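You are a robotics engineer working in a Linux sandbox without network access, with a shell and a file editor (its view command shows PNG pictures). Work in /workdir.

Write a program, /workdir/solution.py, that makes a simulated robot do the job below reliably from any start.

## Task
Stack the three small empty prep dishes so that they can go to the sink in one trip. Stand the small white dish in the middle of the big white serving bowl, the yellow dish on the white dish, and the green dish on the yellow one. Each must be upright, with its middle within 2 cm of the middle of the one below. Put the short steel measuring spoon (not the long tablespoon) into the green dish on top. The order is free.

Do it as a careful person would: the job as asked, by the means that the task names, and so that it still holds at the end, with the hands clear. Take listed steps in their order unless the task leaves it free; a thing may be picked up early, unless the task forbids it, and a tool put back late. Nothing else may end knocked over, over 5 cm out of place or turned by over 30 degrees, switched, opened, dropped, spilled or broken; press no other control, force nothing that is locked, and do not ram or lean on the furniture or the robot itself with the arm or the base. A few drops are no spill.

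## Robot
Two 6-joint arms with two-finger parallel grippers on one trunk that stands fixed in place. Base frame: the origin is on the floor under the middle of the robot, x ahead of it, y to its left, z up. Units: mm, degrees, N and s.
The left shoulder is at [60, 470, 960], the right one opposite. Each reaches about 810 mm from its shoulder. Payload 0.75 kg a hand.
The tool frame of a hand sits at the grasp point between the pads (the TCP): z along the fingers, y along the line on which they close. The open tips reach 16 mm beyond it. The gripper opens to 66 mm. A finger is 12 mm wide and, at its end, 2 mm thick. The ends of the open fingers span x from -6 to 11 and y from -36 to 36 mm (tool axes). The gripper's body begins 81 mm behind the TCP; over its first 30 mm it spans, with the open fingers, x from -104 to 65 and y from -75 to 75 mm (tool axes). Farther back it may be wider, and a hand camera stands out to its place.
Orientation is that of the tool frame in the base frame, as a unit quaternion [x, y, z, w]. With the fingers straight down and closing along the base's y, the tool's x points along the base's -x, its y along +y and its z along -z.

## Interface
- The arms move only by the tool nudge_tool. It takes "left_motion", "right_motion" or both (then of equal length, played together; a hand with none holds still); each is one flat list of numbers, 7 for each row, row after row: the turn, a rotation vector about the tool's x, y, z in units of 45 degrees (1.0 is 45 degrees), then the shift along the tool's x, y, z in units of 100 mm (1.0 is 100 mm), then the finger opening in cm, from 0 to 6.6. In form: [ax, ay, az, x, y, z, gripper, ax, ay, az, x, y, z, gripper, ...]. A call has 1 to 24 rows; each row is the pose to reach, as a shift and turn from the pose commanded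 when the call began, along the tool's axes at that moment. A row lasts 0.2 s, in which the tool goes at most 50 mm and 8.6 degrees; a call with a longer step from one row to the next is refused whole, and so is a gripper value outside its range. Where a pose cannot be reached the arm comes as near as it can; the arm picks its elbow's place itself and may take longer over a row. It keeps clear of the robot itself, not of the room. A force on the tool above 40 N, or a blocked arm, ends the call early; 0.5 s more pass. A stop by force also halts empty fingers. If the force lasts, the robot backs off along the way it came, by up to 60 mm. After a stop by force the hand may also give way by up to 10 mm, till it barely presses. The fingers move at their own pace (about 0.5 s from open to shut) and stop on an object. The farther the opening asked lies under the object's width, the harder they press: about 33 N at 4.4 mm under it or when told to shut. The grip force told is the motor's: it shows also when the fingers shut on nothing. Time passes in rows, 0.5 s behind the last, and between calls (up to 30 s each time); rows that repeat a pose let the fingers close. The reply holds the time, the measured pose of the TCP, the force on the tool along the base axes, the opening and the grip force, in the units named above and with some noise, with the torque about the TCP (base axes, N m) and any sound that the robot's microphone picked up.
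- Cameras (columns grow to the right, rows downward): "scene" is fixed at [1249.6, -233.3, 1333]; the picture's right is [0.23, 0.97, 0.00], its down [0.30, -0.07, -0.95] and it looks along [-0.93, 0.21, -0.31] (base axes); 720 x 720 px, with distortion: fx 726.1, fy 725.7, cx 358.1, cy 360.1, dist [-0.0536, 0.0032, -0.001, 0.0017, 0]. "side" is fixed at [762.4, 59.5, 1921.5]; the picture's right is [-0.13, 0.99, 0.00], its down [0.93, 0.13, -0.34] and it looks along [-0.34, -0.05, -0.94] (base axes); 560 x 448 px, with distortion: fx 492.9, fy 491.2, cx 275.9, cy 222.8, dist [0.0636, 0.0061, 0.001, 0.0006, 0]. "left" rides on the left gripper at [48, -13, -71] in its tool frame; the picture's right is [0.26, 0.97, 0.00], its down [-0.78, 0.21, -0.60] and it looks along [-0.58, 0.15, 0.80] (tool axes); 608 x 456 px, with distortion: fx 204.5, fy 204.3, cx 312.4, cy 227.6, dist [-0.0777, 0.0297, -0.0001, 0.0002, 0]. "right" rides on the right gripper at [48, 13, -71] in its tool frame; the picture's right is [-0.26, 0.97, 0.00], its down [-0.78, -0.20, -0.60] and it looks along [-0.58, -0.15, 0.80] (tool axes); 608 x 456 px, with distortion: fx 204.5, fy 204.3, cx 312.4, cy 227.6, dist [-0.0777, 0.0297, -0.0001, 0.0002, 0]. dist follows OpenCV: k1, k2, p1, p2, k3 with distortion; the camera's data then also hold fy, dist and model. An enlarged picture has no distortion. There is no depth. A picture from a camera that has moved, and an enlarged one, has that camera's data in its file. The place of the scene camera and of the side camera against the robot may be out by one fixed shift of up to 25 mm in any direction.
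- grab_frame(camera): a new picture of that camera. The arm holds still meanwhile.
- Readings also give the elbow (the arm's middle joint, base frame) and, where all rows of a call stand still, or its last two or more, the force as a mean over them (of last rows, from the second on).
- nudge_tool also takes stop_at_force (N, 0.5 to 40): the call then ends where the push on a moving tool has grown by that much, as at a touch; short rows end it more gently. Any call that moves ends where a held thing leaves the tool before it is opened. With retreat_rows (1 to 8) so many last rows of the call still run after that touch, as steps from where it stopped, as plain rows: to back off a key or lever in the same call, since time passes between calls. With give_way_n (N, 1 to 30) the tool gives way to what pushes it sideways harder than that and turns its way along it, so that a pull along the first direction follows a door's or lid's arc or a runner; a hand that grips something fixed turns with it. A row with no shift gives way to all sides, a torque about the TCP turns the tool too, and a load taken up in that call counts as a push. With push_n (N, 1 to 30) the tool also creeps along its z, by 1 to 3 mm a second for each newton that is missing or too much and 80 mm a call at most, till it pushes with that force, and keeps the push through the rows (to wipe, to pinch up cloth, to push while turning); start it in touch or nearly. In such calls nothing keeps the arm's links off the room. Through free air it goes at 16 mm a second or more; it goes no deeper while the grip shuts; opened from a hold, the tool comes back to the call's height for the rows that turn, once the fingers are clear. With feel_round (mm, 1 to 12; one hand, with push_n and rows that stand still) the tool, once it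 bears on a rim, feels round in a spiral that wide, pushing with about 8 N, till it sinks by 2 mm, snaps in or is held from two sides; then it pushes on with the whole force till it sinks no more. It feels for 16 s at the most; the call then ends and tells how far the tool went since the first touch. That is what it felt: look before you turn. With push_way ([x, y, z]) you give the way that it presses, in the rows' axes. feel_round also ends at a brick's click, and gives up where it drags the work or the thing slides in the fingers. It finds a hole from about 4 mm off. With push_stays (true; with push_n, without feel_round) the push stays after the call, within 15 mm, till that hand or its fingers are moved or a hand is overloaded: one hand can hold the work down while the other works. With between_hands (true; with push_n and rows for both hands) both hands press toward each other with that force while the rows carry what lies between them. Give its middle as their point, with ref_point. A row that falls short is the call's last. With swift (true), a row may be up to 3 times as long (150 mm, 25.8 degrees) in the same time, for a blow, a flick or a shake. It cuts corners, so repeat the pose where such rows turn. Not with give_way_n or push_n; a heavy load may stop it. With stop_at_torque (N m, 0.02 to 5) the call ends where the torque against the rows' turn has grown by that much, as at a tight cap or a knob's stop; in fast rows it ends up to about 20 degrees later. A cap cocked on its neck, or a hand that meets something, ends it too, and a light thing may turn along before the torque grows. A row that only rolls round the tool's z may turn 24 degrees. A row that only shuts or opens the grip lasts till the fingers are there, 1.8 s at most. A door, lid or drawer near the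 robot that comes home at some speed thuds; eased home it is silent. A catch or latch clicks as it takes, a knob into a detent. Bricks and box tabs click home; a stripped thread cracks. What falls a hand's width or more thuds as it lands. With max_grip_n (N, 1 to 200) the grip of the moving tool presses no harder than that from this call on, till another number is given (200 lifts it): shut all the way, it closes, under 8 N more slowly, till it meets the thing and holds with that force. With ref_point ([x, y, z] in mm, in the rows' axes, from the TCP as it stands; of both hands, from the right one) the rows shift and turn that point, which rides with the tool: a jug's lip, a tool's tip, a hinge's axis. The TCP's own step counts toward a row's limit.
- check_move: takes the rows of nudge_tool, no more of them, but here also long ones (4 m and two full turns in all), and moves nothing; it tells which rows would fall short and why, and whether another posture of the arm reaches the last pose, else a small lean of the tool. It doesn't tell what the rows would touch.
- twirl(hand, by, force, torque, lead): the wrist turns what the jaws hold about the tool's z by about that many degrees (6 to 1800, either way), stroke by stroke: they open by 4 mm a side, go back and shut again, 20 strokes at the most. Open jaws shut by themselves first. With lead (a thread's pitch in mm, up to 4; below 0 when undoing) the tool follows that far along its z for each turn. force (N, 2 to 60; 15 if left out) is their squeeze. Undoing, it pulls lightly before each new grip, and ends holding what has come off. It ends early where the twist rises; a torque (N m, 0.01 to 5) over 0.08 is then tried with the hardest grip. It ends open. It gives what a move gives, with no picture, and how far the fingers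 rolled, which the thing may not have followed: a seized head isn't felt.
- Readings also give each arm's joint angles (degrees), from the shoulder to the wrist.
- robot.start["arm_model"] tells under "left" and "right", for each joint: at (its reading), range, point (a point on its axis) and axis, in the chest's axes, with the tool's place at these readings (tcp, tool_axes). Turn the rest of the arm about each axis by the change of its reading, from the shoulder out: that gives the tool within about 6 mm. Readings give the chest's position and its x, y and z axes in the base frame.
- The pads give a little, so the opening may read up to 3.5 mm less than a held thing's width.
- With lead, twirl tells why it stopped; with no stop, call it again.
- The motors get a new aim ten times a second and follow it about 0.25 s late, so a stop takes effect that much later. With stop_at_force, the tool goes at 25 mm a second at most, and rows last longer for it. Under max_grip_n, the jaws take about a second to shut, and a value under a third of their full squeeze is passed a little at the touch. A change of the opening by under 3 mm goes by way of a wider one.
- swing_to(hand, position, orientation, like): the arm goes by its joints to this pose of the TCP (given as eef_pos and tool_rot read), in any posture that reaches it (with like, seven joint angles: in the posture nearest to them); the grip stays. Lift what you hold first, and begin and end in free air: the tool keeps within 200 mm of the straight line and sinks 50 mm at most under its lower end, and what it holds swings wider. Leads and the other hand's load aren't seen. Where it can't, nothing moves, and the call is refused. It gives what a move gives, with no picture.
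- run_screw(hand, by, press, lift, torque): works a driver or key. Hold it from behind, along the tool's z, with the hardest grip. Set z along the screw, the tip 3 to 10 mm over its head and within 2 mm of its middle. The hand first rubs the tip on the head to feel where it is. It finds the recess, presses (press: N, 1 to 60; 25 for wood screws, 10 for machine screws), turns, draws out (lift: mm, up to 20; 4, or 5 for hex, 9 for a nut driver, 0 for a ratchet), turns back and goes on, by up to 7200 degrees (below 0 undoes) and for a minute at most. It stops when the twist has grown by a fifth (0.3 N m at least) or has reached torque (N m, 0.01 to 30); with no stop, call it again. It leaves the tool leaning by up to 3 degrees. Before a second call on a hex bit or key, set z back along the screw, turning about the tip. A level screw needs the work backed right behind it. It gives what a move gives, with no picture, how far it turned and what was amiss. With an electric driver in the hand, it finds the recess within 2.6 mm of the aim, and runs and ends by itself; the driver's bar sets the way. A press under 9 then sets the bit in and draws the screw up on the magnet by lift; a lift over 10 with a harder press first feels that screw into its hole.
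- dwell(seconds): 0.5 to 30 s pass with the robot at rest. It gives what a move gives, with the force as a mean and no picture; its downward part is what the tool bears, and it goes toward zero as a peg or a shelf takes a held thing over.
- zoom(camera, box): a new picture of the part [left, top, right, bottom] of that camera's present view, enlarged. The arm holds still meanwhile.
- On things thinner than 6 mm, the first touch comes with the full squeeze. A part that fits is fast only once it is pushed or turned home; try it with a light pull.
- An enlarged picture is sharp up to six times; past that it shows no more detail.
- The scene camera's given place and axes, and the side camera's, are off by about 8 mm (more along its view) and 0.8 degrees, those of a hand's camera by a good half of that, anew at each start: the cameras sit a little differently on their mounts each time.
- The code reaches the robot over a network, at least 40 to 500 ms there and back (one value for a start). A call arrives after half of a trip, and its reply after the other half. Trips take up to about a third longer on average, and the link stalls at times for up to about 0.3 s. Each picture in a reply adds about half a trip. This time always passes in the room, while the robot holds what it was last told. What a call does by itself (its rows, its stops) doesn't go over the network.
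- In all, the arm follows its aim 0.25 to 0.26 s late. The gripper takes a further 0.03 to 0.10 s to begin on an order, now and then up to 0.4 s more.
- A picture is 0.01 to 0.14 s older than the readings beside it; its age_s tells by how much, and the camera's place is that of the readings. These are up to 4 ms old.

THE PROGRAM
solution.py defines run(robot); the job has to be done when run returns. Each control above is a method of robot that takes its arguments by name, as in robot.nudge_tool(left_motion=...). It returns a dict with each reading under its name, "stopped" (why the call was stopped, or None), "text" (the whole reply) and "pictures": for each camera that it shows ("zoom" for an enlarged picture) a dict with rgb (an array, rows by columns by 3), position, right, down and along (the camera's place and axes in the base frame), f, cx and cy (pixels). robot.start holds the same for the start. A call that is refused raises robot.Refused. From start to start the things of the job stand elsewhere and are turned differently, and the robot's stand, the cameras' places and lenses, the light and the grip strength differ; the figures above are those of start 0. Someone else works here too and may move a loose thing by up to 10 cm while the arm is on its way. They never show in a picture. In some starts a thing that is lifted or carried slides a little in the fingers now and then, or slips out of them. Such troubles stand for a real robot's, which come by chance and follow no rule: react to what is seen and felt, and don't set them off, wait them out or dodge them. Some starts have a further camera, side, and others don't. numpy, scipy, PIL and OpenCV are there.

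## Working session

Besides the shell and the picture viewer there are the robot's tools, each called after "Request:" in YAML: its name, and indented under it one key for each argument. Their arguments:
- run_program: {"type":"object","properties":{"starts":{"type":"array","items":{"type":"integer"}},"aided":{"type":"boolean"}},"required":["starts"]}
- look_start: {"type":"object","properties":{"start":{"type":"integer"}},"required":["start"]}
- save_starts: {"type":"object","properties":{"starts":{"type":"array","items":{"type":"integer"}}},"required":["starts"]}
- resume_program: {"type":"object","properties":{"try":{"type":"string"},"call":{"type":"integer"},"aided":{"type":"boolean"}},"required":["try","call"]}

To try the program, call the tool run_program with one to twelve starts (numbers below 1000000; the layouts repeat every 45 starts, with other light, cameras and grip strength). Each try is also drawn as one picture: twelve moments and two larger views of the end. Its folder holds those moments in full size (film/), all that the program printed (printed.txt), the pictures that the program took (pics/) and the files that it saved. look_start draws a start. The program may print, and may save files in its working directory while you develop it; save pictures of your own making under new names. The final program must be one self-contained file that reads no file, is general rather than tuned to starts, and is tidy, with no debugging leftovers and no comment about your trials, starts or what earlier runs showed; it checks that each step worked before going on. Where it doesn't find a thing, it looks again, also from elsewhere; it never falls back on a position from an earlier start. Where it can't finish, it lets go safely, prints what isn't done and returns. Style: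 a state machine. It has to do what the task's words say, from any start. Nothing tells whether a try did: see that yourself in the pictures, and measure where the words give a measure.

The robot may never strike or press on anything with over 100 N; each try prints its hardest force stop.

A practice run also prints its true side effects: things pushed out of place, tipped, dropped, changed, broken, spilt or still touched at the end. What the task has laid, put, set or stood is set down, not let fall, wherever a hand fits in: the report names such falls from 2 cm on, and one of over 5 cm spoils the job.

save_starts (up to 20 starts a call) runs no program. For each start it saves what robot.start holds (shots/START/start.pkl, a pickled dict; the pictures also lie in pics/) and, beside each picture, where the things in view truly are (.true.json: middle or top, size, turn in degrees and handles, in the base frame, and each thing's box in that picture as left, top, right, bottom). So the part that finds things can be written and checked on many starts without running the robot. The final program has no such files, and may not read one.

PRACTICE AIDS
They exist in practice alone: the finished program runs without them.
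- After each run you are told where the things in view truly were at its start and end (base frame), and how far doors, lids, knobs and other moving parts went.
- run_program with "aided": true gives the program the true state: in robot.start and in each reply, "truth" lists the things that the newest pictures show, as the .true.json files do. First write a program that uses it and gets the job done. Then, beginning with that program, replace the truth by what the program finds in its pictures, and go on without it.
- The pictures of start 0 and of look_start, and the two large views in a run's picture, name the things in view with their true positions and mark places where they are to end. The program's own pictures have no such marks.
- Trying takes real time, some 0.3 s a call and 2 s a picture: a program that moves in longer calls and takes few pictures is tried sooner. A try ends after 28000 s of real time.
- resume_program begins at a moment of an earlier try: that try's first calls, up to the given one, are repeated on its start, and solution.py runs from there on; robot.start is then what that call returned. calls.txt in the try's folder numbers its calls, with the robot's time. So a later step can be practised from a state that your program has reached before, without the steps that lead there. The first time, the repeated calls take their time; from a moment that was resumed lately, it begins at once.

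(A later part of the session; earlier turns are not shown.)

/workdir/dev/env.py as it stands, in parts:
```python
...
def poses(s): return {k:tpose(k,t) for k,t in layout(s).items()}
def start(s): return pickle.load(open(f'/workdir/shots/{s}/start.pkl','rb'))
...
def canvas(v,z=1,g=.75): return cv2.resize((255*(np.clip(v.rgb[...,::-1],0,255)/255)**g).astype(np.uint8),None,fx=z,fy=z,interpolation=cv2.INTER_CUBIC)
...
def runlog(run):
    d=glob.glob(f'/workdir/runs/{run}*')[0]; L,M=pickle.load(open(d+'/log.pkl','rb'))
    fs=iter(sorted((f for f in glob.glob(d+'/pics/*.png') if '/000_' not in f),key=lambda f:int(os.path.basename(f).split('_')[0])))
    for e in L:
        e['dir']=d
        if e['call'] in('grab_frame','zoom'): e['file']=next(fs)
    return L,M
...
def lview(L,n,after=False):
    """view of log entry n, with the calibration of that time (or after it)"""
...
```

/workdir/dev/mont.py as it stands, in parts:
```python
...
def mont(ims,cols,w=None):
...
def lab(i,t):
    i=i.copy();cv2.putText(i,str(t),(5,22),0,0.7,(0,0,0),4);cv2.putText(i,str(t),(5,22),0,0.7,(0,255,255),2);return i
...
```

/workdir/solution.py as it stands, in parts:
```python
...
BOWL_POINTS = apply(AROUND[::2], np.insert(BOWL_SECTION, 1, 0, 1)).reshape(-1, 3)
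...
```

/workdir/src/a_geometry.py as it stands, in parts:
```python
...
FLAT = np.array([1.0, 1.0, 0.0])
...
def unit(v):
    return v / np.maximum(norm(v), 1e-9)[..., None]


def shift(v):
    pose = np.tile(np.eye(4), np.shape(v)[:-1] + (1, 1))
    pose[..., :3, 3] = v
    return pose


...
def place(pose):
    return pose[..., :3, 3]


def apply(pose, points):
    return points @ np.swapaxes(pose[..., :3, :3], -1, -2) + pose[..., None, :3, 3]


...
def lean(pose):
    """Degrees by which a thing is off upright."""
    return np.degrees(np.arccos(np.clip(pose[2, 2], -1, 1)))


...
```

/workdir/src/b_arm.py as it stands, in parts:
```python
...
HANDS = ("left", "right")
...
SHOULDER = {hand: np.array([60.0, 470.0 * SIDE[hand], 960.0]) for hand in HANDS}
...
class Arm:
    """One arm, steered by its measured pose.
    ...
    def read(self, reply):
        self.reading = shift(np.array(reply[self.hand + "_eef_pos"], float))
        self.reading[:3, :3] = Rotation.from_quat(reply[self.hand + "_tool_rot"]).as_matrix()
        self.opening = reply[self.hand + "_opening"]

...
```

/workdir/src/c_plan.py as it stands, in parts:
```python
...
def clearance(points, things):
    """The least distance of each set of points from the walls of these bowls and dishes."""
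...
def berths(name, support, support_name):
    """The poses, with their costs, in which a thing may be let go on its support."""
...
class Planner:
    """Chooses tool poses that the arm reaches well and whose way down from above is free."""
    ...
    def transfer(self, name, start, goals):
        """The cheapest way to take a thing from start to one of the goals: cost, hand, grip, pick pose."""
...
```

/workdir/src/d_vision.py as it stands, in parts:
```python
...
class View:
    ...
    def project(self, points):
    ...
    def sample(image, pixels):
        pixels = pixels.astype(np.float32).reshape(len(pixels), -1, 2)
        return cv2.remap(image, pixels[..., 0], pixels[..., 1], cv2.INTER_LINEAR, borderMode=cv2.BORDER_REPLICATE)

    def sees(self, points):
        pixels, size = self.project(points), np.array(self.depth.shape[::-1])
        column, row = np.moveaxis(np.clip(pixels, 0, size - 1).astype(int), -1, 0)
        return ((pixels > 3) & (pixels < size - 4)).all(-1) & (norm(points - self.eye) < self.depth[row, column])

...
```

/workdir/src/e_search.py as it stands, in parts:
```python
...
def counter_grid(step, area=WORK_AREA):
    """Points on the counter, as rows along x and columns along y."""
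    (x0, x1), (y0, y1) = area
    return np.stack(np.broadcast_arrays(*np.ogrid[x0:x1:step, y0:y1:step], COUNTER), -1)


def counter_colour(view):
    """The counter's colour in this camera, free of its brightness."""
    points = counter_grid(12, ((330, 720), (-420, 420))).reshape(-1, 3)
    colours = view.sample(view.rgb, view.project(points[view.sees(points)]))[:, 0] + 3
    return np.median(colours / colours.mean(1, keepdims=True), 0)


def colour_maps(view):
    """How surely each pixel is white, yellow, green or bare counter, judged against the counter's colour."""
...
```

```bash
cd /workdir; cat dev/hook.py; echo ------; cat dev/env.py; echo ------; cat dev/sub.py dev/o.sh; echo -----; cat dev/tplan.py; echo ----; cat dev/lay.py; ls runs; ls shots | head -70 | tr '\n' ' '
```

```text
# ======== dev hook
import pickle, time, traceback
NAMES={'serving bowl':'bowl','dish of diced onion':'white','dish of chopped cilantro':'yellow','dish of lime juice':'green','steel measuring spoon':'spoon'}
np.set_printoptions(suppress=True,precision=1,linewidth=220)
class Spy:
    def __init__(s,robot):
        s.r=robot; s.start=robot.start; s.Refused=robot.Refused; s.log=[]; s.T={}; s.n=0; s.job=None; s.state=''; s.out=open('out.txt','w'); s.upd(robot.start); s.t=0
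    def upd(s,r):
        for t in r.get('truth',[]):
            if t['name'] in NAMES and 'centre' in t: s.T[NAMES[t['name']]]=t
    def tp(s,k):
        t=s.T[k]; return shift(np.array(t['centre'],float)+UP*{'bowl':50,'spoon':-9}.get(k,23))@turn(UP,t['yaw'] if k=='spoon' else 0)
    def say(s,*a): print(s.n,*a,file=s.out,flush=True)
    def __getattr__(s,name):
        def f(**kw):
            r=getattr(s.r,name)(**kw); s.n+=1; s.upd(r); j=s.job; s.t=r.get('time_s',s.t)
            s.log.append(dict(n=s.n,call=name,kw=kw,state=s.state,name=j.name,hand=j.arm.hand,holding=j.holding,grip=j.grip,things=dict(j.things),mounts={k:v.pose for k,v in j.mounts.items()},tints=dict(j.tints),mis={h:a.misreading.copy() for h,a in j.arms.items()},berth=j.berth,T=dict(s.T),r={k:v for k,v in r.items() if k not in('pictures','truth')}))
            if r.get('stopped') or 'thud' in r['text']: s.say('  TEXT',(r.get('stopped') or '')[:90],r.get(j.arm.hand+'_eef_pos'),r.get(j.arm.hand+'_contact_force'),[l for l in r['text'].split('\n') if 'ound' in l or 'thud' in l])
            return r
        return f
def run(robot):
    spy=Spy(robot); job=spy.job=Job(spy); moves=[]
    def wrap_state(st):
        f=getattr(job,st.name.lower())
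        def g():
            spy.state=st.name; nx=f(); k=job.name; a=job.arm; x=''
            if k in spy.T: x='%s tilt %s'%(spy.T[k]['centre'],spy.T[k]['tilt'])
            if st is State.PLAN and job.grip is not None: x+=' tilt %.0f tip %s stop %s'%(180-lean(job.grip),apply(job.grip,FINGERTIP[None])[0],None if job.stopover is None else place(job.stopover))
            spy.say('t%.0f'%spy.t,st.name,k,a.hand,'->',nx and nx.name,'open',a.opening,x); return nx
        setattr(job,st.name.lower(),g)
    for st in State: wrap_state(st)
    def wrap_see(nm):
        f=getattr(job,nm)
        def g(view,name,*a,**k):
            r=f(view,name,*a,**k)
            spy.say('   ',nm,name,'MISS' if not r else 'q%.2f s%.2f err %s tilt %s'%(r.quality,r.score,place(r.pose)-place(spy.tp(name)) if name in spy.T else place(r.pose),np.degrees(r.pose[:2,2]) if name!='spoon' else (round(bearing(r.pose[:3,0])),round(np.degrees(np.arctan2(*r.pose[2,1:3]))),spy.T.get('spoon',{}).get('yaw'),spy.T.get('spoon',{}).get('tilt'))),'' if not(r and view.arm) else view.arm.misreading[2:5]*[1,57.3,57.3]); return r
        setattr(job,nm,g)
    wrap_see('find'); wrap_see('measure')
    fs=job.feel_and_see
    def g(view):
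        r=fs(view); k=job.name; spy.say('    held',r,'open',job.arm.opening,'tip',apply(job.grip,FINGERTIP[None])[0],'tilt %.0f'%(180-lean(job.grip)),'err',place(job.things[k])-place(spy.tp(k)) if k in spy.T else '',np.degrees(job.things[k][:2,2]),spy.T.get(k,{}).get('tilt')); return r
    job.feel_and_see=g
    for a in job.arms.values():
        def mk(a,f):
            def g(path,touching=False,**o):
                p0=a.pose; f(path,touching,**o); moves.append(dict(n=spy.n,h=a.hand,state=spy.state,touch=touching,p0=p0,want=pose_for(a.hand,path[-1])[0],pose=a.pose,cmd=a.command,model=a.model.copy(),path=np.array(path)))
            return g
        a.follow=mk(a,a.follow)
    try: MAIN(job,spy)
    except Exception: print(traceback.format_exc()[-900:])
    pickle.dump((spy.log,moves),open('log.pkl','wb'))

def MAIN(job,spy): job.run()
------
import sys,time,pickle,json,glob,os;sys.path.insert(0,'/workdir/dev')
from lay import layout
from mont import mont,lab
for f in sorted(glob.glob('/workdir/src/[a-e]_*.py')): exec(compile(open(f).read(),f,'exec'))
np.set_printoptions(suppress=True,precision=1,linewidth=220)
def tpose(k,t):
    c=np.array(t['centre'],float); return shift(c+UP*{'bowl':50,'spoon':-9}.get(k,23))@turn(UP,t['yaw'] if k=='spoon' else 0)
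def poses(s): return {k:tpose(k,t) for k,t in layout(s).items()}
def start(s): return pickle.load(open(f'/workdir/shots/{s}/start.pkl','rb'))
def rpose(r,h):
    p=shift(np.array(r[h+'_eef_pos'],float)); p[:3,:3]=Rotation.from_quat(r[h+'_tool_rot']).as_matrix(); return p
def canvas(v,z=1,g=.75): return cv2.resize((255*(np.clip(v.rgb[...,::-1],0,255)/255)**g).astype(np.uint8),None,fx=z,fy=z,interpolation=cv2.INTER_CUBIC)
def dots(im,v,pose,edges,z=1):
    if len(edges)==0: return im
    a,o,c=edge_offsets(v,pose,edges,2)
    for u,oo,cc in zip(v.project(apply(pose,edges[:,:3])),o,c): cv2.circle(im,tuple(np.round((u+.5)*z-.5).astype(int)),1+(z>2),(255,0,0) if abs(oo)<1 and cc>.4 else (0,0,255),-1)
    return im
def show(im,v,name,pose,z=1):
    e=outline(name,place(relative(pose,v.camera))); return dots(im,v,pose,e[v.sees(apply(pose,e[:,:3]))],z)
def runlog(run):
    d=glob.glob(f'/workdir/runs/{run}*')[0]; L,M=pickle.load(open(d+'/log.pkl','rb'))
    fs=iter(sorted((f for f in glob.glob(d+'/pics/*.png') if '/000_' not in f),key=lambda f:int(os.path.basename(f).split('_')[0])))
    for e in L:
        e['dir']=d
        if e['call'] in('grab_frame','zoom'): e['file']=next(fs)
    return L,M
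def picture(e):
    f=e['file']; p=json.load(open(f[:-3]+'json')); p['rgb']=cv2.imread(f)[...,::-1]; return p
def logview(e):
    p=picture(e); h=e['kw']['camera']; L=e
    if h not in HANDS: return View(p)
    cam=View(p).camera; return p,h
def rect(v,c,half=90,step=.5,z=8):
    g=np.stack(np.broadcast_arrays(*np.ogrid[c[0]-half:c[0]+half:step,c[1]-half:c[1]+half:step],910.+z),-1); return v.sample(v.rgb,v.project(g))
def oldview(e,skew=(0,0,0),dz=0,L=None):
    """view of a log entry of the old runs, with a given misreading"""
    p=picture(e); h=e['kw']['camera']
    if h not in HANDS: v=View(p); v.counter=counter_colour(v); return v
    r=[x for x in L[:e['n']] if h+'_eef_pos' in x['r']][-1]['r']; T=rpose(r,h)
    m=next((x['mounts'][h] for x in L[e['n']:] if h in x['mounts']),np.eye(4))
    A=moved(T,np.r_[0,0,dz,np.radians(skew)])
    v=View(p,A@m@np.linalg.inv(T)); v.cover_fingers(A,r[h+'_opening']); v.tool=A
    v.counter=next((x['tints'][h] for x in L[e['n']:] if h in x['tints']),v.counter); return v
def lview(L,n,after=False):
    """view of log entry n, with the calibration of that time (or after it)"""
    e=L[n-1]; p=picture(e); h=e['kw']['camera']
    if h not in HANDS: v=View(p); v.counter=counter_colour(v); return v
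    r=[x for x in L[:n] if h+'_eef_pos' in x['r']][-1]['r']; T=rpose(r,h)
    m=next((x['mounts'][h] for x in L[n:] if h in x['mounts']),np.eye(4))
    A=moved(T,(L[min(n,len(L)-1)] if after else e)['mis'][h])
    v=View(p,A@m@np.linalg.inv(T)); v.cover_fingers(A,r[h+'_opening']); v.tool=A; v.opening=r[h+'_opening']
    v.counter=next((x['tints'][h] for x in L[n:] if h in x['tints']),v.counter); return v
def showspoon(im,v,P,z=1,col=(255,0,0)):
    pts=np.vstack([SPOON_HEAD+SPOON_HEAD_AXES*AROUND[::4,:3,0],along_handle(np.arange(-62.,27,6))])
    for u in v.project(apply(P,pts)): cv2.circle(im,tuple(np.round((u+.5)*z-.5).astype(int)),1,col,-1)
    return im
------
def sub(f,*pairs):
    f='/workdir/'+f; s=open(f).read()
    for a,b in zip(pairs[::2],pairs[1::2]):
        assert a in s,(f,a); s=s.replace(a,b)
    open(f,'w').write(s)
def between(f,a,b,new):
    f='/workdir/'+f; s=open(f).read(); i=s.index(a); j=s.index(b,i+1) if b else len(s)
    open(f,'w').write(s[:i]+new+s[j:])
cut -c1-185 /workdir/runs/$1/out.txt | sed 's/stopped in row/row/; s/tilt \[ *-*0\. *-*0\.\]//; s/the force on the tool passed its limit at 40 N (the readings/FORCE/; s/measure/m/; s/  */ /g' | sed -n "${2:-1,400}p"
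-----
exec(open('/workdir/dev/env.py').read())
class R: start=start(0)
arms={h:Arm(R,h) for h in HANDS}
names=sys.argv[1].split(',')
for s in range(45):
    T=poses(s); out=[]; t0=time.time()
    class C: under=staticmethod(lambda p:0)
    pl=Planner(arms,T,C); sup='bowl'
    for name in DISHES+('spoon',):
        if name in names:
            goals=berths(name,T[sup],sup); cost,hand,grip,pick=pl.transfer(name,T[name],goals)
            if hand:
                tool,_=pl.cheapest(arms[hand],name,grip,*goals); P=tool@np.linalg.inv(grip)
                out.append('%s %s c%.1f tilt%.0f'%(name[0],hand[0],cost,180-lean(grip))+(' put lean%.0f pitch%.0f ylean%.0f'%(180-lean(tool),-np.degrees(np.arcsin(P[2,0])),np.degrees(np.arcsin(tool[2,1]))) if name=='spoon' else ''))
            else: out.append(name[0]+' NONE')
        if name!='spoon': T[name]=T[sup]@shift(UP*(46 if sup!='bowl' else -46)); sup=name
    print('%2d %-52s %.1fs'%(s,' '.join(out),time.time()-t0),end=' | ' if s%3<2 else '\n')
----
import json,glob,numpy as np
def layout(s):
    th={}
    for f in glob.glob(f'/workdir/shots/{s}/pics/*.true.json'):
        for t in json.load(open(f))['things']:
            if 'centre' in t: th[t['name']]=t
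    return {k:th[n] for n,k in (('serving bowl','bowl'),('dish of diced onion','white'),('dish of chopped cilantro','yellow'),('dish of lime juice','green'),('steel measuring spoon','spoon'))}
if __name__=='__main__':
  for s in range(45):
    L=layout(s); d=lambda k,y:int(np.hypot(L[k]['centre'][0]-60,L[k]['centre'][1]-y))
    b=np.array(L['bowl']['centre'][:2])
    print(s,'bowl L/R',d('bowl',470),d('bowl',-470),'W',d('white',470),d('white',-470),'Y',d('yellow',470),d('yellow',-470),'G',d('green',470),d('green',-470),'s',d('spoon',-470),'| to bowl',[int(np.linalg.norm(np.array(L[k]['centre'][:2])-b)) for k in ('white','yellow','green','spoon')])
004_start0
005_start0
006_start0
007_start0
008_start1
009_start1
010_start0
010_start14
010_start5
011_start0
011_start10
011_start22
011_start32
011_start6
011_start7
012_start46
012_start47
012_start48
012_start49
012_start52
012_start53
012_start54
012_start56
012_start57
012_start58
012_start61
012_start62
0 1 10 11 12 13 14 15 16 17 18 19 2 20 21 22 23 24 25 26 27 28 29 3 30 31 32 33 34 35 36 37 38 39 4 40 41 42 43 44 45 46 47 48 49 5 50 51 52 53 54 55 56 57 58 59 6 7 8 9 
```

```bash
cd /workdir; export OMP_NUM_THREADS=1; cat dev/mont.py; python dev/lay.py; ls runs/011_start7/pics | head -30; sh dev/o.sh 011_start7
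```

```text
import sys,cv2,numpy as np,os
def mont(ims,cols,w=None):
    ims=[i for i in ims if i is not None]
    h0=max(i.shape[0] for i in ims);w0=max(i.shape[1] for i in ims)
    rows=(len(ims)+cols-1)//cols
    M=np.zeros((rows*h0,cols*w0,3),np.uint8)
    for k,i in enumerate(ims):
        M[k//cols*h0:k//cols*h0+i.shape[0],k%cols*w0:k%cols*w0+i.shape[1]]=i
    if w: M=cv2.resize(M,None,fx=w/M.shape[1],fy=w/M.shape[1],interpolation=cv2.INTER_AREA)
    return M
def lab(i,t):
    i=i.copy();cv2.putText(i,str(t),(5,22),0,0.7,(0,0,0),4);cv2.putText(i,str(t),(5,22),0,0.7,(0,255,255),2);return i
def scat(x,y,c=None,t='',W=300,H=220,xl=None,yl=None):
    x=np.asarray(x,float);y=np.asarray(y,float); im=np.full((H,W,3),255,np.uint8)
    xl=xl or (x.min(),x.max()); yl=yl or (y.min(),y.max())
    f=lambda a,b:(int(30+(a-xl[0])/(xl[1]-xl[0]+1e-9)*(W-40)),int(H-18-(b-yl[0])/(yl[1]-yl[0]+1e-9)*(H-36)))
    if yl[0]<0<yl[1]: cv2.line(im,f(xl[0],0),f(xl[1],0),(200,200,200))
    for i,(a,b) in enumerate(zip(x,y)): cv2.circle(im,f(a,b),2,(0,0,0) if c is None or c[i]==0 else (0,0,255) if c[i]>0 else (255,0,0),-1)
    for s,p in(('%.3g'%xl[0],(25,H-3)),('%.3g'%xl[1],(W-40,H-3)),('%.3g'%yl[0],(0,H-18)),('%.3g'%yl[1],(0,22)),(t,(50,11))): cv2.putText(im,s,p,0,.38,(0,0,0))
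    cv2.rectangle(im,(0,0),(W-1,H-1),(150,150,150)); return im
0 bowl L/R 630 603 W 338 827 Y 724 885 G 879 583 s 461 | to bowl [338, 289, 249, 329]
1 bowl L/R 623 603 W 335 762 Y 455 796 G 845 492 s 314 | to bowl [297, 240, 242, 314]
2 bowl L/R 562 648 W 467 936 Y 633 941 G 854 691 s 508 | to bowl [303, 297, 293, 318]
3 bowl L/R 549 621 W 365 795 Y 553 893 G 857 649 s 431 | to bowl [224, 272, 309, 300]
4 bowl L/R 543 630 W 357 857 Y 624 942 G 761 527 s 349 | to bowl [270, 319, 227, 299]
5 bowl L/R 618 508 W 331 765 Y 675 778 G 805 650 s 391 | to bowl [324, 282, 245, 219]
6 bowl L/R 701 597 W 383 843 Y 563 789 G 921 529 s 403 | to bowl [385, 236, 237, 242]
7 bowl L/R 725 693 W 542 961 Y 622 868 G 983 697 s 553 | to bowl [359, 220, 266, 325]
8 bowl L/R 593 566 W 367 804 Y 620 860 G 930 604 s 303 | to bowl [290, 296, 338, 303]
9 bowl L/R 657 656 W 425 878 Y 593 872 G 970 623 s 420 | to bowl [321, 232, 325, 316]
10 bowl L/R 704 634 W 436 837 Y 746 910 G 971 664 s 416 | to bowl [333, 277, 268, 254]
11 bowl L/R 449 706 W 368 1012 Y 609 918 G 718 709 s 481 | to bowl [318, 262, 270, 303]
12 bowl L/R 502 687 W 460 935 Y 663 1019 G 820 690 s 463 | to bowl [251, 352, 318, 354]
13 bowl L/R 522 618 W 322 785 Y 602 843 G 772 702 s 437 | to bowl [225, 245, 269, 238]
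14 bowl L/R 529 646 W 394 864 Y 625 883 G 767 530 s 440 | to bowl [242, 255, 251, 264]
15 bowl L/R 480 646 W 252 906 Y 589 848 G 696 696 s 437 | to bowl [309, 238, 230, 213]
16 bowl L/R 486 659 W 339 896 Y 641 926 G 821 610 s 381 | to bowl [261, 306, 335, 362]
17 bowl L/R 562 610 W 289 823 Y 620 881 G 865 559 s 388 | to bowl [304, 277, 304, 330]
18 bowl L/R 638 717 W 466 977 Y 627 942 G 878 672 s 493 | to bowl [336, 231, 254, 362]
19 bowl L/R 606 660 W 408 869 Y 741 956 G 865 598 s 505 | to bowl [279, 307, 270, 413]
20 bowl L/R 651 613 W 365 844 Y 543 826 G 941 519 s 335 | to bowl [347, 237, 311, 299]
21 bowl L/R 525 640 W 329 884 Y 520 881 G 742 563 s 383 | to bowl [288, 241, 220, 359]
22 bowl L/R 700 717 W 418 807 Y 604 870 G 800 500 s 332 | to bowl [296, 196, 244, 398]
23 bowl L/R 567 740 W 380 978 Y 657 1008 G 713 566 s 492 | to bowl [319, 270, 220, 367]
24 bowl L/R 541 600 W 351 759 Y 541 874 G 801 661 s 384 | to bowl [212, 274, 271, 268]
25 bowl L/R 616 556 W 378 833 Y 637 831 G 886 519 s 308 | to bowl [330, 276, 271, 326]
26 bowl L/R 669 706 W 429 843 Y 585 910 G 944 584 s 566 | to bowl [278, 235, 324, 219]
27 bowl L/R 631 568 W 363 910 Y 523 739 G 897 478 s 345 | to bowl [411, 188, 278, 267]
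28 bowl L/R 651 651 W 416 875 Y 602 885 G 933 676 s 426 | to bowl [321, 244, 282, 308]
29 bowl L/R 635 661 W 359 830 Y 620 898 G 913 590 s 408 | to bowl [309, 239, 294, 348]
30 bowl L/R 631 656 W 333 785 Y 613 894 G 890 528 s 357 | to bowl [306, 241, 294, 317]
31 bowl L/R 657 657 W 452 852 Y 735 950 G 816 547 s 409 | to bowl [282, 293, 195, 256]
32 bowl L/R 771 491 W 415 708 Y 621 715 G 1049 433 s 293 | to bowl [379, 264, 299, 319]
33 bowl L/R 660 585 W 383 703 Y 627 831 G 918 442 s 337 | to bowl [279, 249, 295, 262]
34 bowl L/R 551 591 W 317 806 Y 588 871 G 819 469 s 300 | to bowl [275, 285, 277, 318]
35 bowl L/R 505 673 W 334 954 Y 566 951 G 842 632 s 525 | to bowl [320, 282, 338, 242]
36 bowl L/R 592 566 W 388 844 Y 585 855 G 938 479 s 425 | to bowl [315, 289, 352, 219]
37 bowl L/R 570 591 W 403 840 Y 635 829 G 920 653 s 415 | to bowl [276, 249, 354, 218]
38 bowl L/R 488 626 W 384 874 Y 542 847 G 817 519 s 399 | to bowl [253, 236, 332, 422]
39 bowl L/R 545 627 W 304 821 Y 602 926 G 795 537 s 346 | to bowl [274, 303, 256, 324]
40 bowl L/R 657 679 W 465 853 Y 598 886 G 910 691 s 469 | to bowl [261, 223, 256, 256]
41 bowl L/R 611 560 W 379 865 Y 614 846 G 845 487 s 392 | to bowl [354, 286, 238, 214]
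42 bowl L/R 620 552 W 446 805 Y 588 818 G 877 660 s 449 | to bowl [282, 266, 277, 256]
43 bowl L/R 592 609 W 415 895 Y 577 881 G 909 681 s 419 | to bowl [324, 272, 321, 298]
44 bowl L/R 625 625 W 363 768 Y 612 887 G 803 531 s 386 | to bowl [275, 263, 197, 243]
000_left.json
000_left.png
000_right.json
000_right.png
000_scene.json
000_scene.png
000_side.json
000_side.png
002_right.json
002_right.png
003_zoom.json
003_zoom.png
005_zoom.json
005_zoom.png
009_left.json
009_left.png
010_zoom.json
010_zoom.png
013_left.json
013_left.png
015_left.json
015_left.png
021_right.json
021_right.png
035_right.json
035_right.png
039_left.json
039_left.png
2 find bowl q0.95 s0.68 err [23.8 7.2 -5.7] [ 0.7 -0.3 0.8]
2 find white MISS 
2 find yellow MISS 
2 find green q0.62 s0.56 err [19.4 1.9 0.2] [ 0.8 -0.3 0.9]
7 find bowl MISS 
7 find white q0.86 s0.76 err [-2.1 5.8 1. ] [-0.7 -1.3 0.5]
7 find yellow q0.79 s0.67 err [-8.7 4.4 -3.3] [ 1. -1.8 0.7]
7 find green MISS 
8 t14 SURVEY None left -> INSPECT open 65.9 
10 m bowl q0.94 s0.76 err [ 0.9 -0.7 -0.6] [ 4.1 -3.6 0.7]
10 t20 INSPECT white left -> LOCATE open 65.9 [585.0, 335.0, 933.0] tilt 0
12 m white q0.95 s0.86 err [-6.5 -2.4 1.8] [-0. -3.8 0.1]
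12 t24 LOCATE white left -> PLAN open 65.9 [585.0, 335.0, 933.0] tilt 0
12 t24 PLAN white left -> PULL_BOWL open 65.9 [585.0, 335.0, 933.0] tilt 0
16 m bowl q0.95 s0.71 err [1. 6.8 0.4] [-2.4 0.9 2. ]
25 t53 PULL_BOWL white right -> INSPECT open 29.6 [585.0, 335.0, 933.0] tilt 0
27 m bowl q0.97 s0.82 err [-0.7 6.2 0.9] [-4.6 1.3 2.3]
27 t57 INSPECT white right -> LOCATE open 65.6 [585.0, 335.0, 933.0] tilt 0
30 m white q0.93 s0.85 err [-5.2 -2.4 0.5] [-1.2 -3.8 -0.2]
30 t66 LOCATE white left -> PLAN open 65.9 [585.0, 335.0, 933.0] tilt 0
30 t66 PLAN white left -> FINISH open 65.9 [585.0, 335.0, 933.0] tilt 0
31 t74 FINISH white left -> None open 65.9 [585.0, 335.0, 933.0] tilt 0
```

```bash
cd /workdir; export OMP_NUM_THREADS=1; timeout 500 python dev/tplan.py white,yellow,green,spoon 2>&1 | cut -c1-330
```

```text
 0 w l c1.4 tilt25 y l c5.1 tilt46 g r c0.7 tilt34 s r c0.6 tilt10 put lean52 pitch38 ylean16 0.5s |  1 w l c1.0 tilt25 y l c0.7 tilt34 g r c0.7 tilt34 s r c0.6 tilt10 put lean52 pitch38 ylean16 0.5s |  2 w l c0.0 tilt13 y l c0.5 tilt31 g r c1.8 tilt46 s r c1.2 tilt10 put lean61 pitch48 ylean-13 0.2s
 3 w l c0.0 tilt10 y l c0.0 tilt16 g r c1.0 tilt37 s r c0.9 tilt10 put lean58 pitch48 ylean0 0.2s |  4 w l c0.0 tilt10 y l c0.4 tilt28 g r c1.2 tilt40 s r c0.9 tilt10 put lean58 pitch48 ylean0 0.3s |  5 w l c0.9 tilt25 y l c1.4 tilt40 g r c0.8 tilt34 s r c0.4 tilt0 put lean38 pitch38 ylean0 0.4s
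 6 w NONE y l c4.5 tilt43 g r c0.6 tilt31 s r c2.4 tilt8 put lean49 pitch48 ylean-5 1.1s |  7 w NONE y l c9.3 tilt52 g r c4.1 tilt49 s r c3.9 tilt13 put lean72 pitch48 ylean-30 0.9s |  8 w l c0.2 tilt19 y l c0.4 tilt28 g r c0.3 tilt25 s r c0.3 tilt10 put lean48 pitch38 ylean0 0.3s
 9 w l c3.1 tilt28 y l c1.4 tilt40 g r c1.7 tilt46 s r c2.1 tilt20 put lean68 pitch48 ylean0 0.8s | 10 w NONE y l c11.5 tilt55 g r c1.2 tilt43 s r c1.1 tilt10 put lean58 pitch48 ylean0 0.7s | 11 w l c0.0 tilt10 y l c0.3 tilt25 g l c3.4 tilt46 s r c3.8 tilt10 put lean68 pitch48 ylean25 0.3s
12 w l c0.0 tilt10 y l c1.1 tilt37 g r c3.4 tilt49 s r c2.9 tilt10 put lean68 pitch48 ylean25 0.3s | 13 w l c0.0 tilt10 y l c0.2 tilt22 g r c2.2 tilt46 s r c2.0 tilt10 put lean58 pitch48 ylean0 0.2s | 14 w l c0.0 tilt10 y l c0.4 tilt28 g r c1.6 tilt43 s r c1.7 tilt10 put lean61 pitch48 ylean-13 0.3s
15 w l c0.0 tilt10 y l c0.1 tilt19 g r c2.0 tilt46 s r c1.1 tilt10 put lean61 pitch48 ylean13 0.2s | 16 w l c0.0 tilt10 y l c0.7 tilt34 g r c1.9 tilt46 s r c1.9 tilt20 put lean68 pitch48 ylean0 0.3s | 17 w l c0.0 tilt13 y l c0.4 tilt28 g r c0.8 tilt34 s r c0.8 tilt10 put lean52 pitch38 ylean-16 0.3s
18 w l c1.8 tilt28 y l c0.9 tilt37 g r c7.6 tilt55 s r c7.4 tilt13 put lean67 pitch38 ylean47 0.6s | 19 w l c0.5 tilt22 y l c9.5 tilt52 g r c2.0 tilt46 s r c2.8 tilt20 put lean68 pitch48 ylean0 0.5s | 20 w l c2.6 tilt28 y l c1.2 tilt40 g r c0.8 tilt37 s r c1.4 tilt10 put lean58 pitch48 ylean0 0.6s
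21 w l c0.0 tilt10 y l c0.0 tilt10 g r c1.4 tilt43 s r c1.7 tilt10 put lean61 pitch48 ylean-13 0.3s | 22 w NONE y l c4.3 tilt43 g r c8.0 tilt55 s r c5.1 tilt13 put lean72 pitch48 ylean-30 1.1s | 23 w l c0.0 tilt16 y l c0.9 tilt37 g l c4.1 tilt46 s r c6.1 tilt10 put lean78 pitch48 ylean-35 0.5s
24 w l c0.0 tilt10 y l c0.0 tilt13 g r c1.0 tilt37 s r c0.7 tilt10 put lean52 pitch38 ylean-16 0.2s | 25 w l c0.8 tilt22 y l c0.6 tilt34 g r c0.2 tilt22 s r c0.7 tilt10 put lean48 pitch38 ylean0 0.3s | 26 w l c4.0 tilt31 y l c1.9 tilt40 g r c5.4 tilt49 s r c4.4 tilt20 put lean70 pitch48 ylean-13 0.8s
27 w l c1.4 tilt25 y l c0.8 tilt34 g r c0.3 tilt25 s r c0.3 tilt10 put lean48 pitch38 ylean0 0.5s | 28 w l c2.5 tilt28 y l c1.2 tilt40 g r c1.6 tilt46 s r c2.3 tilt10 put lean61 pitch48 ylean-13 0.6s | 29 w l c1.6 tilt28 y l c0.9 tilt37 g r c2.0 tilt46 s r c2.4 tilt20 put lean68 pitch48 ylean0 0.6s
30 w l c1.4 tilt25 y l c0.8 tilt34 g r c2.0 tilt46 s r c2.5 tilt20 put lean68 pitch48 ylean0 0.6s | 31 w l c3.1 tilt28 y l c7.3 tilt49 g r c2.0 tilt46 s r c2.5 tilt20 put lean68 pitch48 ylean0 0.7s | 32 w r c11.6 tilt40 y r c5.2 tilt43 g r c0.0 tilt10 s r c0.0 tilt0 put lean38 pitch38 ylean0 1.6s
33 w l c3.3 tilt31 y l c1.5 tilt40 g r c0.5 tilt28 s r c0.9 tilt10 put lean48 pitch38 ylean0 0.7s | 34 w l c0.0 tilt13 y l c0.1 tilt19 g r c0.5 tilt31 s r c0.6 tilt10 put lean48 pitch38 ylean0 0.2s | 35 w l c0.0 tilt10 y l c0.0 tilt13 g r c2.5 tilt46 s r c3.2 tilt10 put lean68 pitch48 ylean25 0.3s
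36 w l c0.2 tilt19 y l c0.3 tilt25 g r c0.3 tilt25 s r c0.4 tilt10 put lean48 pitch38 ylean0 0.3s | 37 w l c0.0 tilt16 y l c0.6 tilt31 g r c0.8 tilt37 s r c1.3 tilt13 put lean49 pitch38 ylean6 0.2s | 38 w l c0.0 tilt10 y l c0.0 tilt10 g r c1.1 tilt37 s r c0.8 tilt10 put lean58 pitch48 ylean0 0.2s
39 w l c0.0 tilt10 y l c0.2 tilt22 g r c1.1 tilt40 s r c3.3 tilt8 put lean54 pitch48 ylean18 0.3s | 40 w l c3.0 tilt28 y l c1.3 tilt40 g r c3.0 tilt49 s r c2.4 tilt10 put lean68 pitch48 ylean25 0.6s | 41 w l c0.6 tilt22 y l c0.5 tilt31 g r c0.3 tilt25 s r c0.8 tilt10 put lean48 pitch38 ylean0 0.3s
42 w l c0.9 tilt25 y l c0.6 tilt31 g r c1.0 tilt37 s r c0.8 tilt10 put lean48 pitch38 ylean0 0.4s | 43 w l c0.2 tilt19 y l c0.3 tilt25 g r c1.4 tilt43 s r c0.9 tilt10 put lean52 pitch38 ylean-16 0.2s | 44 w l c1.1 tilt25 y l c0.7 tilt34 g r c1.1 tilt37 s r c0.8 tilt10 put lean58 pitch48 ylean0 0.4s
```

```bash
cd /workdir; export OMP_NUM_THREADS=1; cat > /tmp/c.py <<'E'
exec(open('/workdir/dev/env.py').read())
L,M=runlog('011_start7')
ims=[]
for e in L:
    if e['call']=='grab_frame' and e['kw']['camera'] in HANDS and e['n'] in (2,7,10,12,27,30):
        v=lview(L,e['n']); print(e['n'],e['kw'],v.counter*100,counter_colour(v)*100)
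        b=colour_maps(v)['bare']
        ims+= [lab(canvas(v),e['n']),cv2.cvtColor((b*255).astype(np.uint8),cv2.COLOR_GRAY2BGR)]
cv2.imwrite('/tmp/a.png',mont(ims,4,1600))
E
python /tmp/c.py
```

```text
2 {'camera': 'right'} [124.  108.4  67.2] [124.  108.4  67.2]
7 {'camera': 'left'} [127.1 106.9  65.6] [127.1 106.9  65.6]
10 {'camera': 'left'} [127.1 106.9  65.6] [117.  104.9  76.9]
12 {'camera': 'left'} [127.1 106.9  65.6] [127.2 106.6  66.1]
27 {'camera': 'right'} [124.  108.4  67.2] [117.2 106.6  75.2]
30 {'camera': 'left'} [127.1 106.9  65.6] [127.  106.7  66.2]
```

View /tmp/a.png

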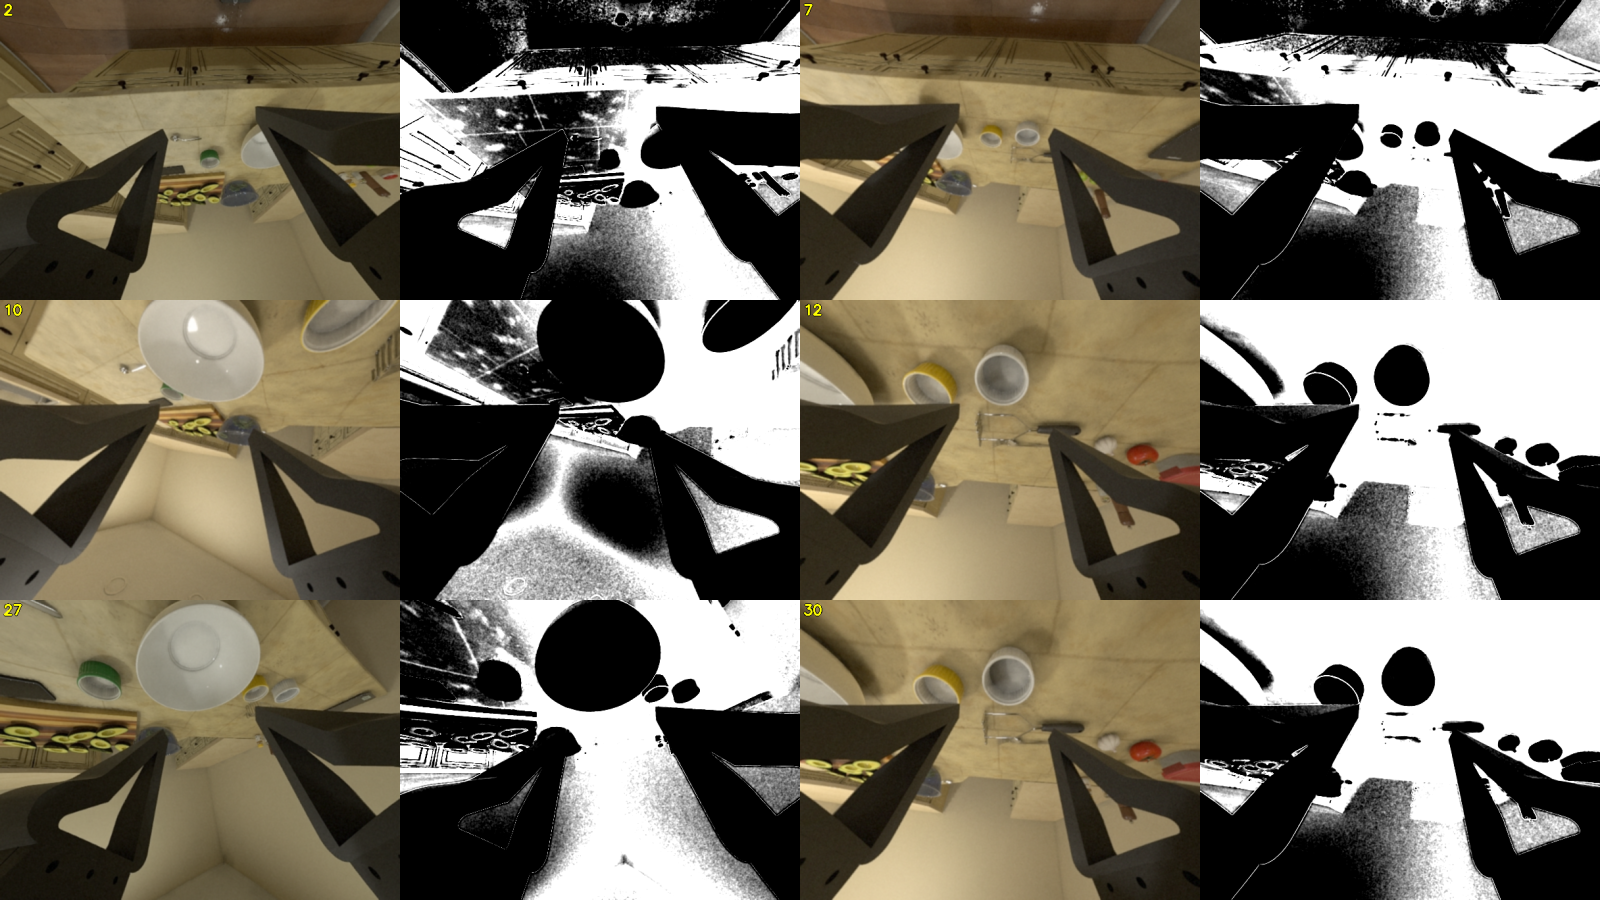

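```bash
cd /workdir; export OMP_NUM_THREADS=1; grep -h "stop \[" runs/011*/out.txt | cut -c1-200; cat > /tmp/c.py <<'E'
exec(open('/workdir/dev/env.py').read())
class R: start=start(0)
arms={h:Arm(R,h) for h in HANDS}
class C: under=staticmethod(lambda p:0)
for s in (6,7,10,22):
    T=poses(s); print(s,{k:place(p)[:2] for k,p in T.items()})
    for h in HANDS:
      for d in (30,38,44):
        T2=dict(T); T2['bowl']=shift(d*unit((SHOULDER[h]-place(T['bowl']))*FLAT))@T['bowl']
        c,hand,grip,pick=Planner(arms,T2,C).transfer('white',T['white'],berths('white',T2['bowl'],'bowl'))
        print('   ',h,d,round(c,1),hand,grip is not None and round(180-lean(grip)),clearance(apply(T2['bowl'],BOWL_POINTS),{k:v for k,v in T.items() if k!='bowl'}).round(),end=' |')
      print()
ims=[]
for run in ('011_start6','011_start7','011_start10','011_start22','011_start32','011_start0'):
    L,M=runlog(run); ns=[e['n'] for e in L if e['call']=='grab_frame' and e['state']=='SURVEY']
    g=counter_grid(2,((150,800),(-600,600))); acc=[]
    for n in ns[:2]:
        v=lview(L,n,True); im=v.sample(v.rgb,v.project(g))*v.sees(g)[...,None]; acc.append(im)
    im=np.where((g[...,1:2]<0)&(acc[0].sum(-1,keepdims=True)>0)|(acc[1].sum(-1,keepdims=True)==0),acc[0],acc[1])
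    im=(255*(np.clip(im[::-1,::-1,::-1],0,255)/255)**.7).astype(np.uint8).copy()
    for x in range(200,800,100): cv2.putText(im,str(x),(0,(800-x)//2+4),0,.4,(0,255,255))
    ims.append(lab(im,run))
cv2.imwrite('/tmp/a.png',mont(ims,3,1800))
E
python /tmp/c.py
```

```text
19 t37 PLAN white left -> APPROACH open 65.9 [449.0, 272.0, 933.0] tilt 0 tilt 10 tip [  1.6  42.  -18. ] stop [370.  50. 956.]
82 t164 PLAN white right -> APPROACH open 66.0 [594.0, 19.0, 941.0] tilt 0 tilt 43 tip [  7. -42. -15.] stop [365.  50. 956.]
114 t243 PLAN white right -> APPROACH open 66.0 [594.0, 19.0, 941.0] tilt 0 tilt 43 tip [  5.6 -42.  -12. ] stop [365.  50. 956.]
144 t319 PLAN white right -> APPROACH open 66.0 [594.0, 19.0, 941.0] tilt 0 tilt 43 tip [  5.6 -42.  -12. ] stop [365.  50. 956.]
6 {'bowl': array([506., -72.]), 'white': array([404., 300.]), 'yellow': array([532., 163.]), 'green': array([ 562., -303.]), 'spoon': array([ 426., -301.])}
    left 30 4.3 left 31 60.0 |    left 38 3.6 left 31 59.0 |    left 44 3.1 left 28 56.0 |
    right 30 100.0 None False 60.0 |    right 38 100.0 None False 60.0 |    right 44 100.0 None False 60.0 |
7 {'bowl': array([591., -24.]), 'white': array([585., 335.]), 'yellow': array([619., 195.]), 'green': array([ 724., -255.]), 'spoon': array([ 600., -349.])}
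    left 30 7.9 left 37 52.0 |    left 38 6.3 left 34 48.0 |    left 44 5.6 left 34 46.0 |
    right 30 100.0 None False 60.0 |    right 38 100.0 None False 60.0 |    right 44 100.0 None False 60.0 |
10 {'bowl': array([535., -50.]), 'white': array([449., 272.]), 'yellow': array([732., 145.]), 'green': array([ 693., -267.]), 'spoon': array([ 432., -283.])}
    left 30 4.5 left 31 60.0 |    left 38 3.8 left 31 60.0 |    left 44 3.3 left 31 60.0 |
    right 30 100.0 None False 60.0 |    right 38 100.0 None False 60.0 |    right 44 100.0 None False 60.0 |
22 {'bowl': array([591.,  13.]), 'white': array([418., 254.]), 'yellow': array([605., 209.]), 'green': array([ 486., -208.]), 'spoon': array([ 347., -302.])}
    left 30 4.1 left 31 28.0 |    left 38 3.5 left 31 26.0 |    left 44 3.0 left 28 23.0 |
    right 30 9.6 left 37 60.0 |    right 38 8.1 left 37 57.0 |    right 44 8.0 left 37 51.0 |
```

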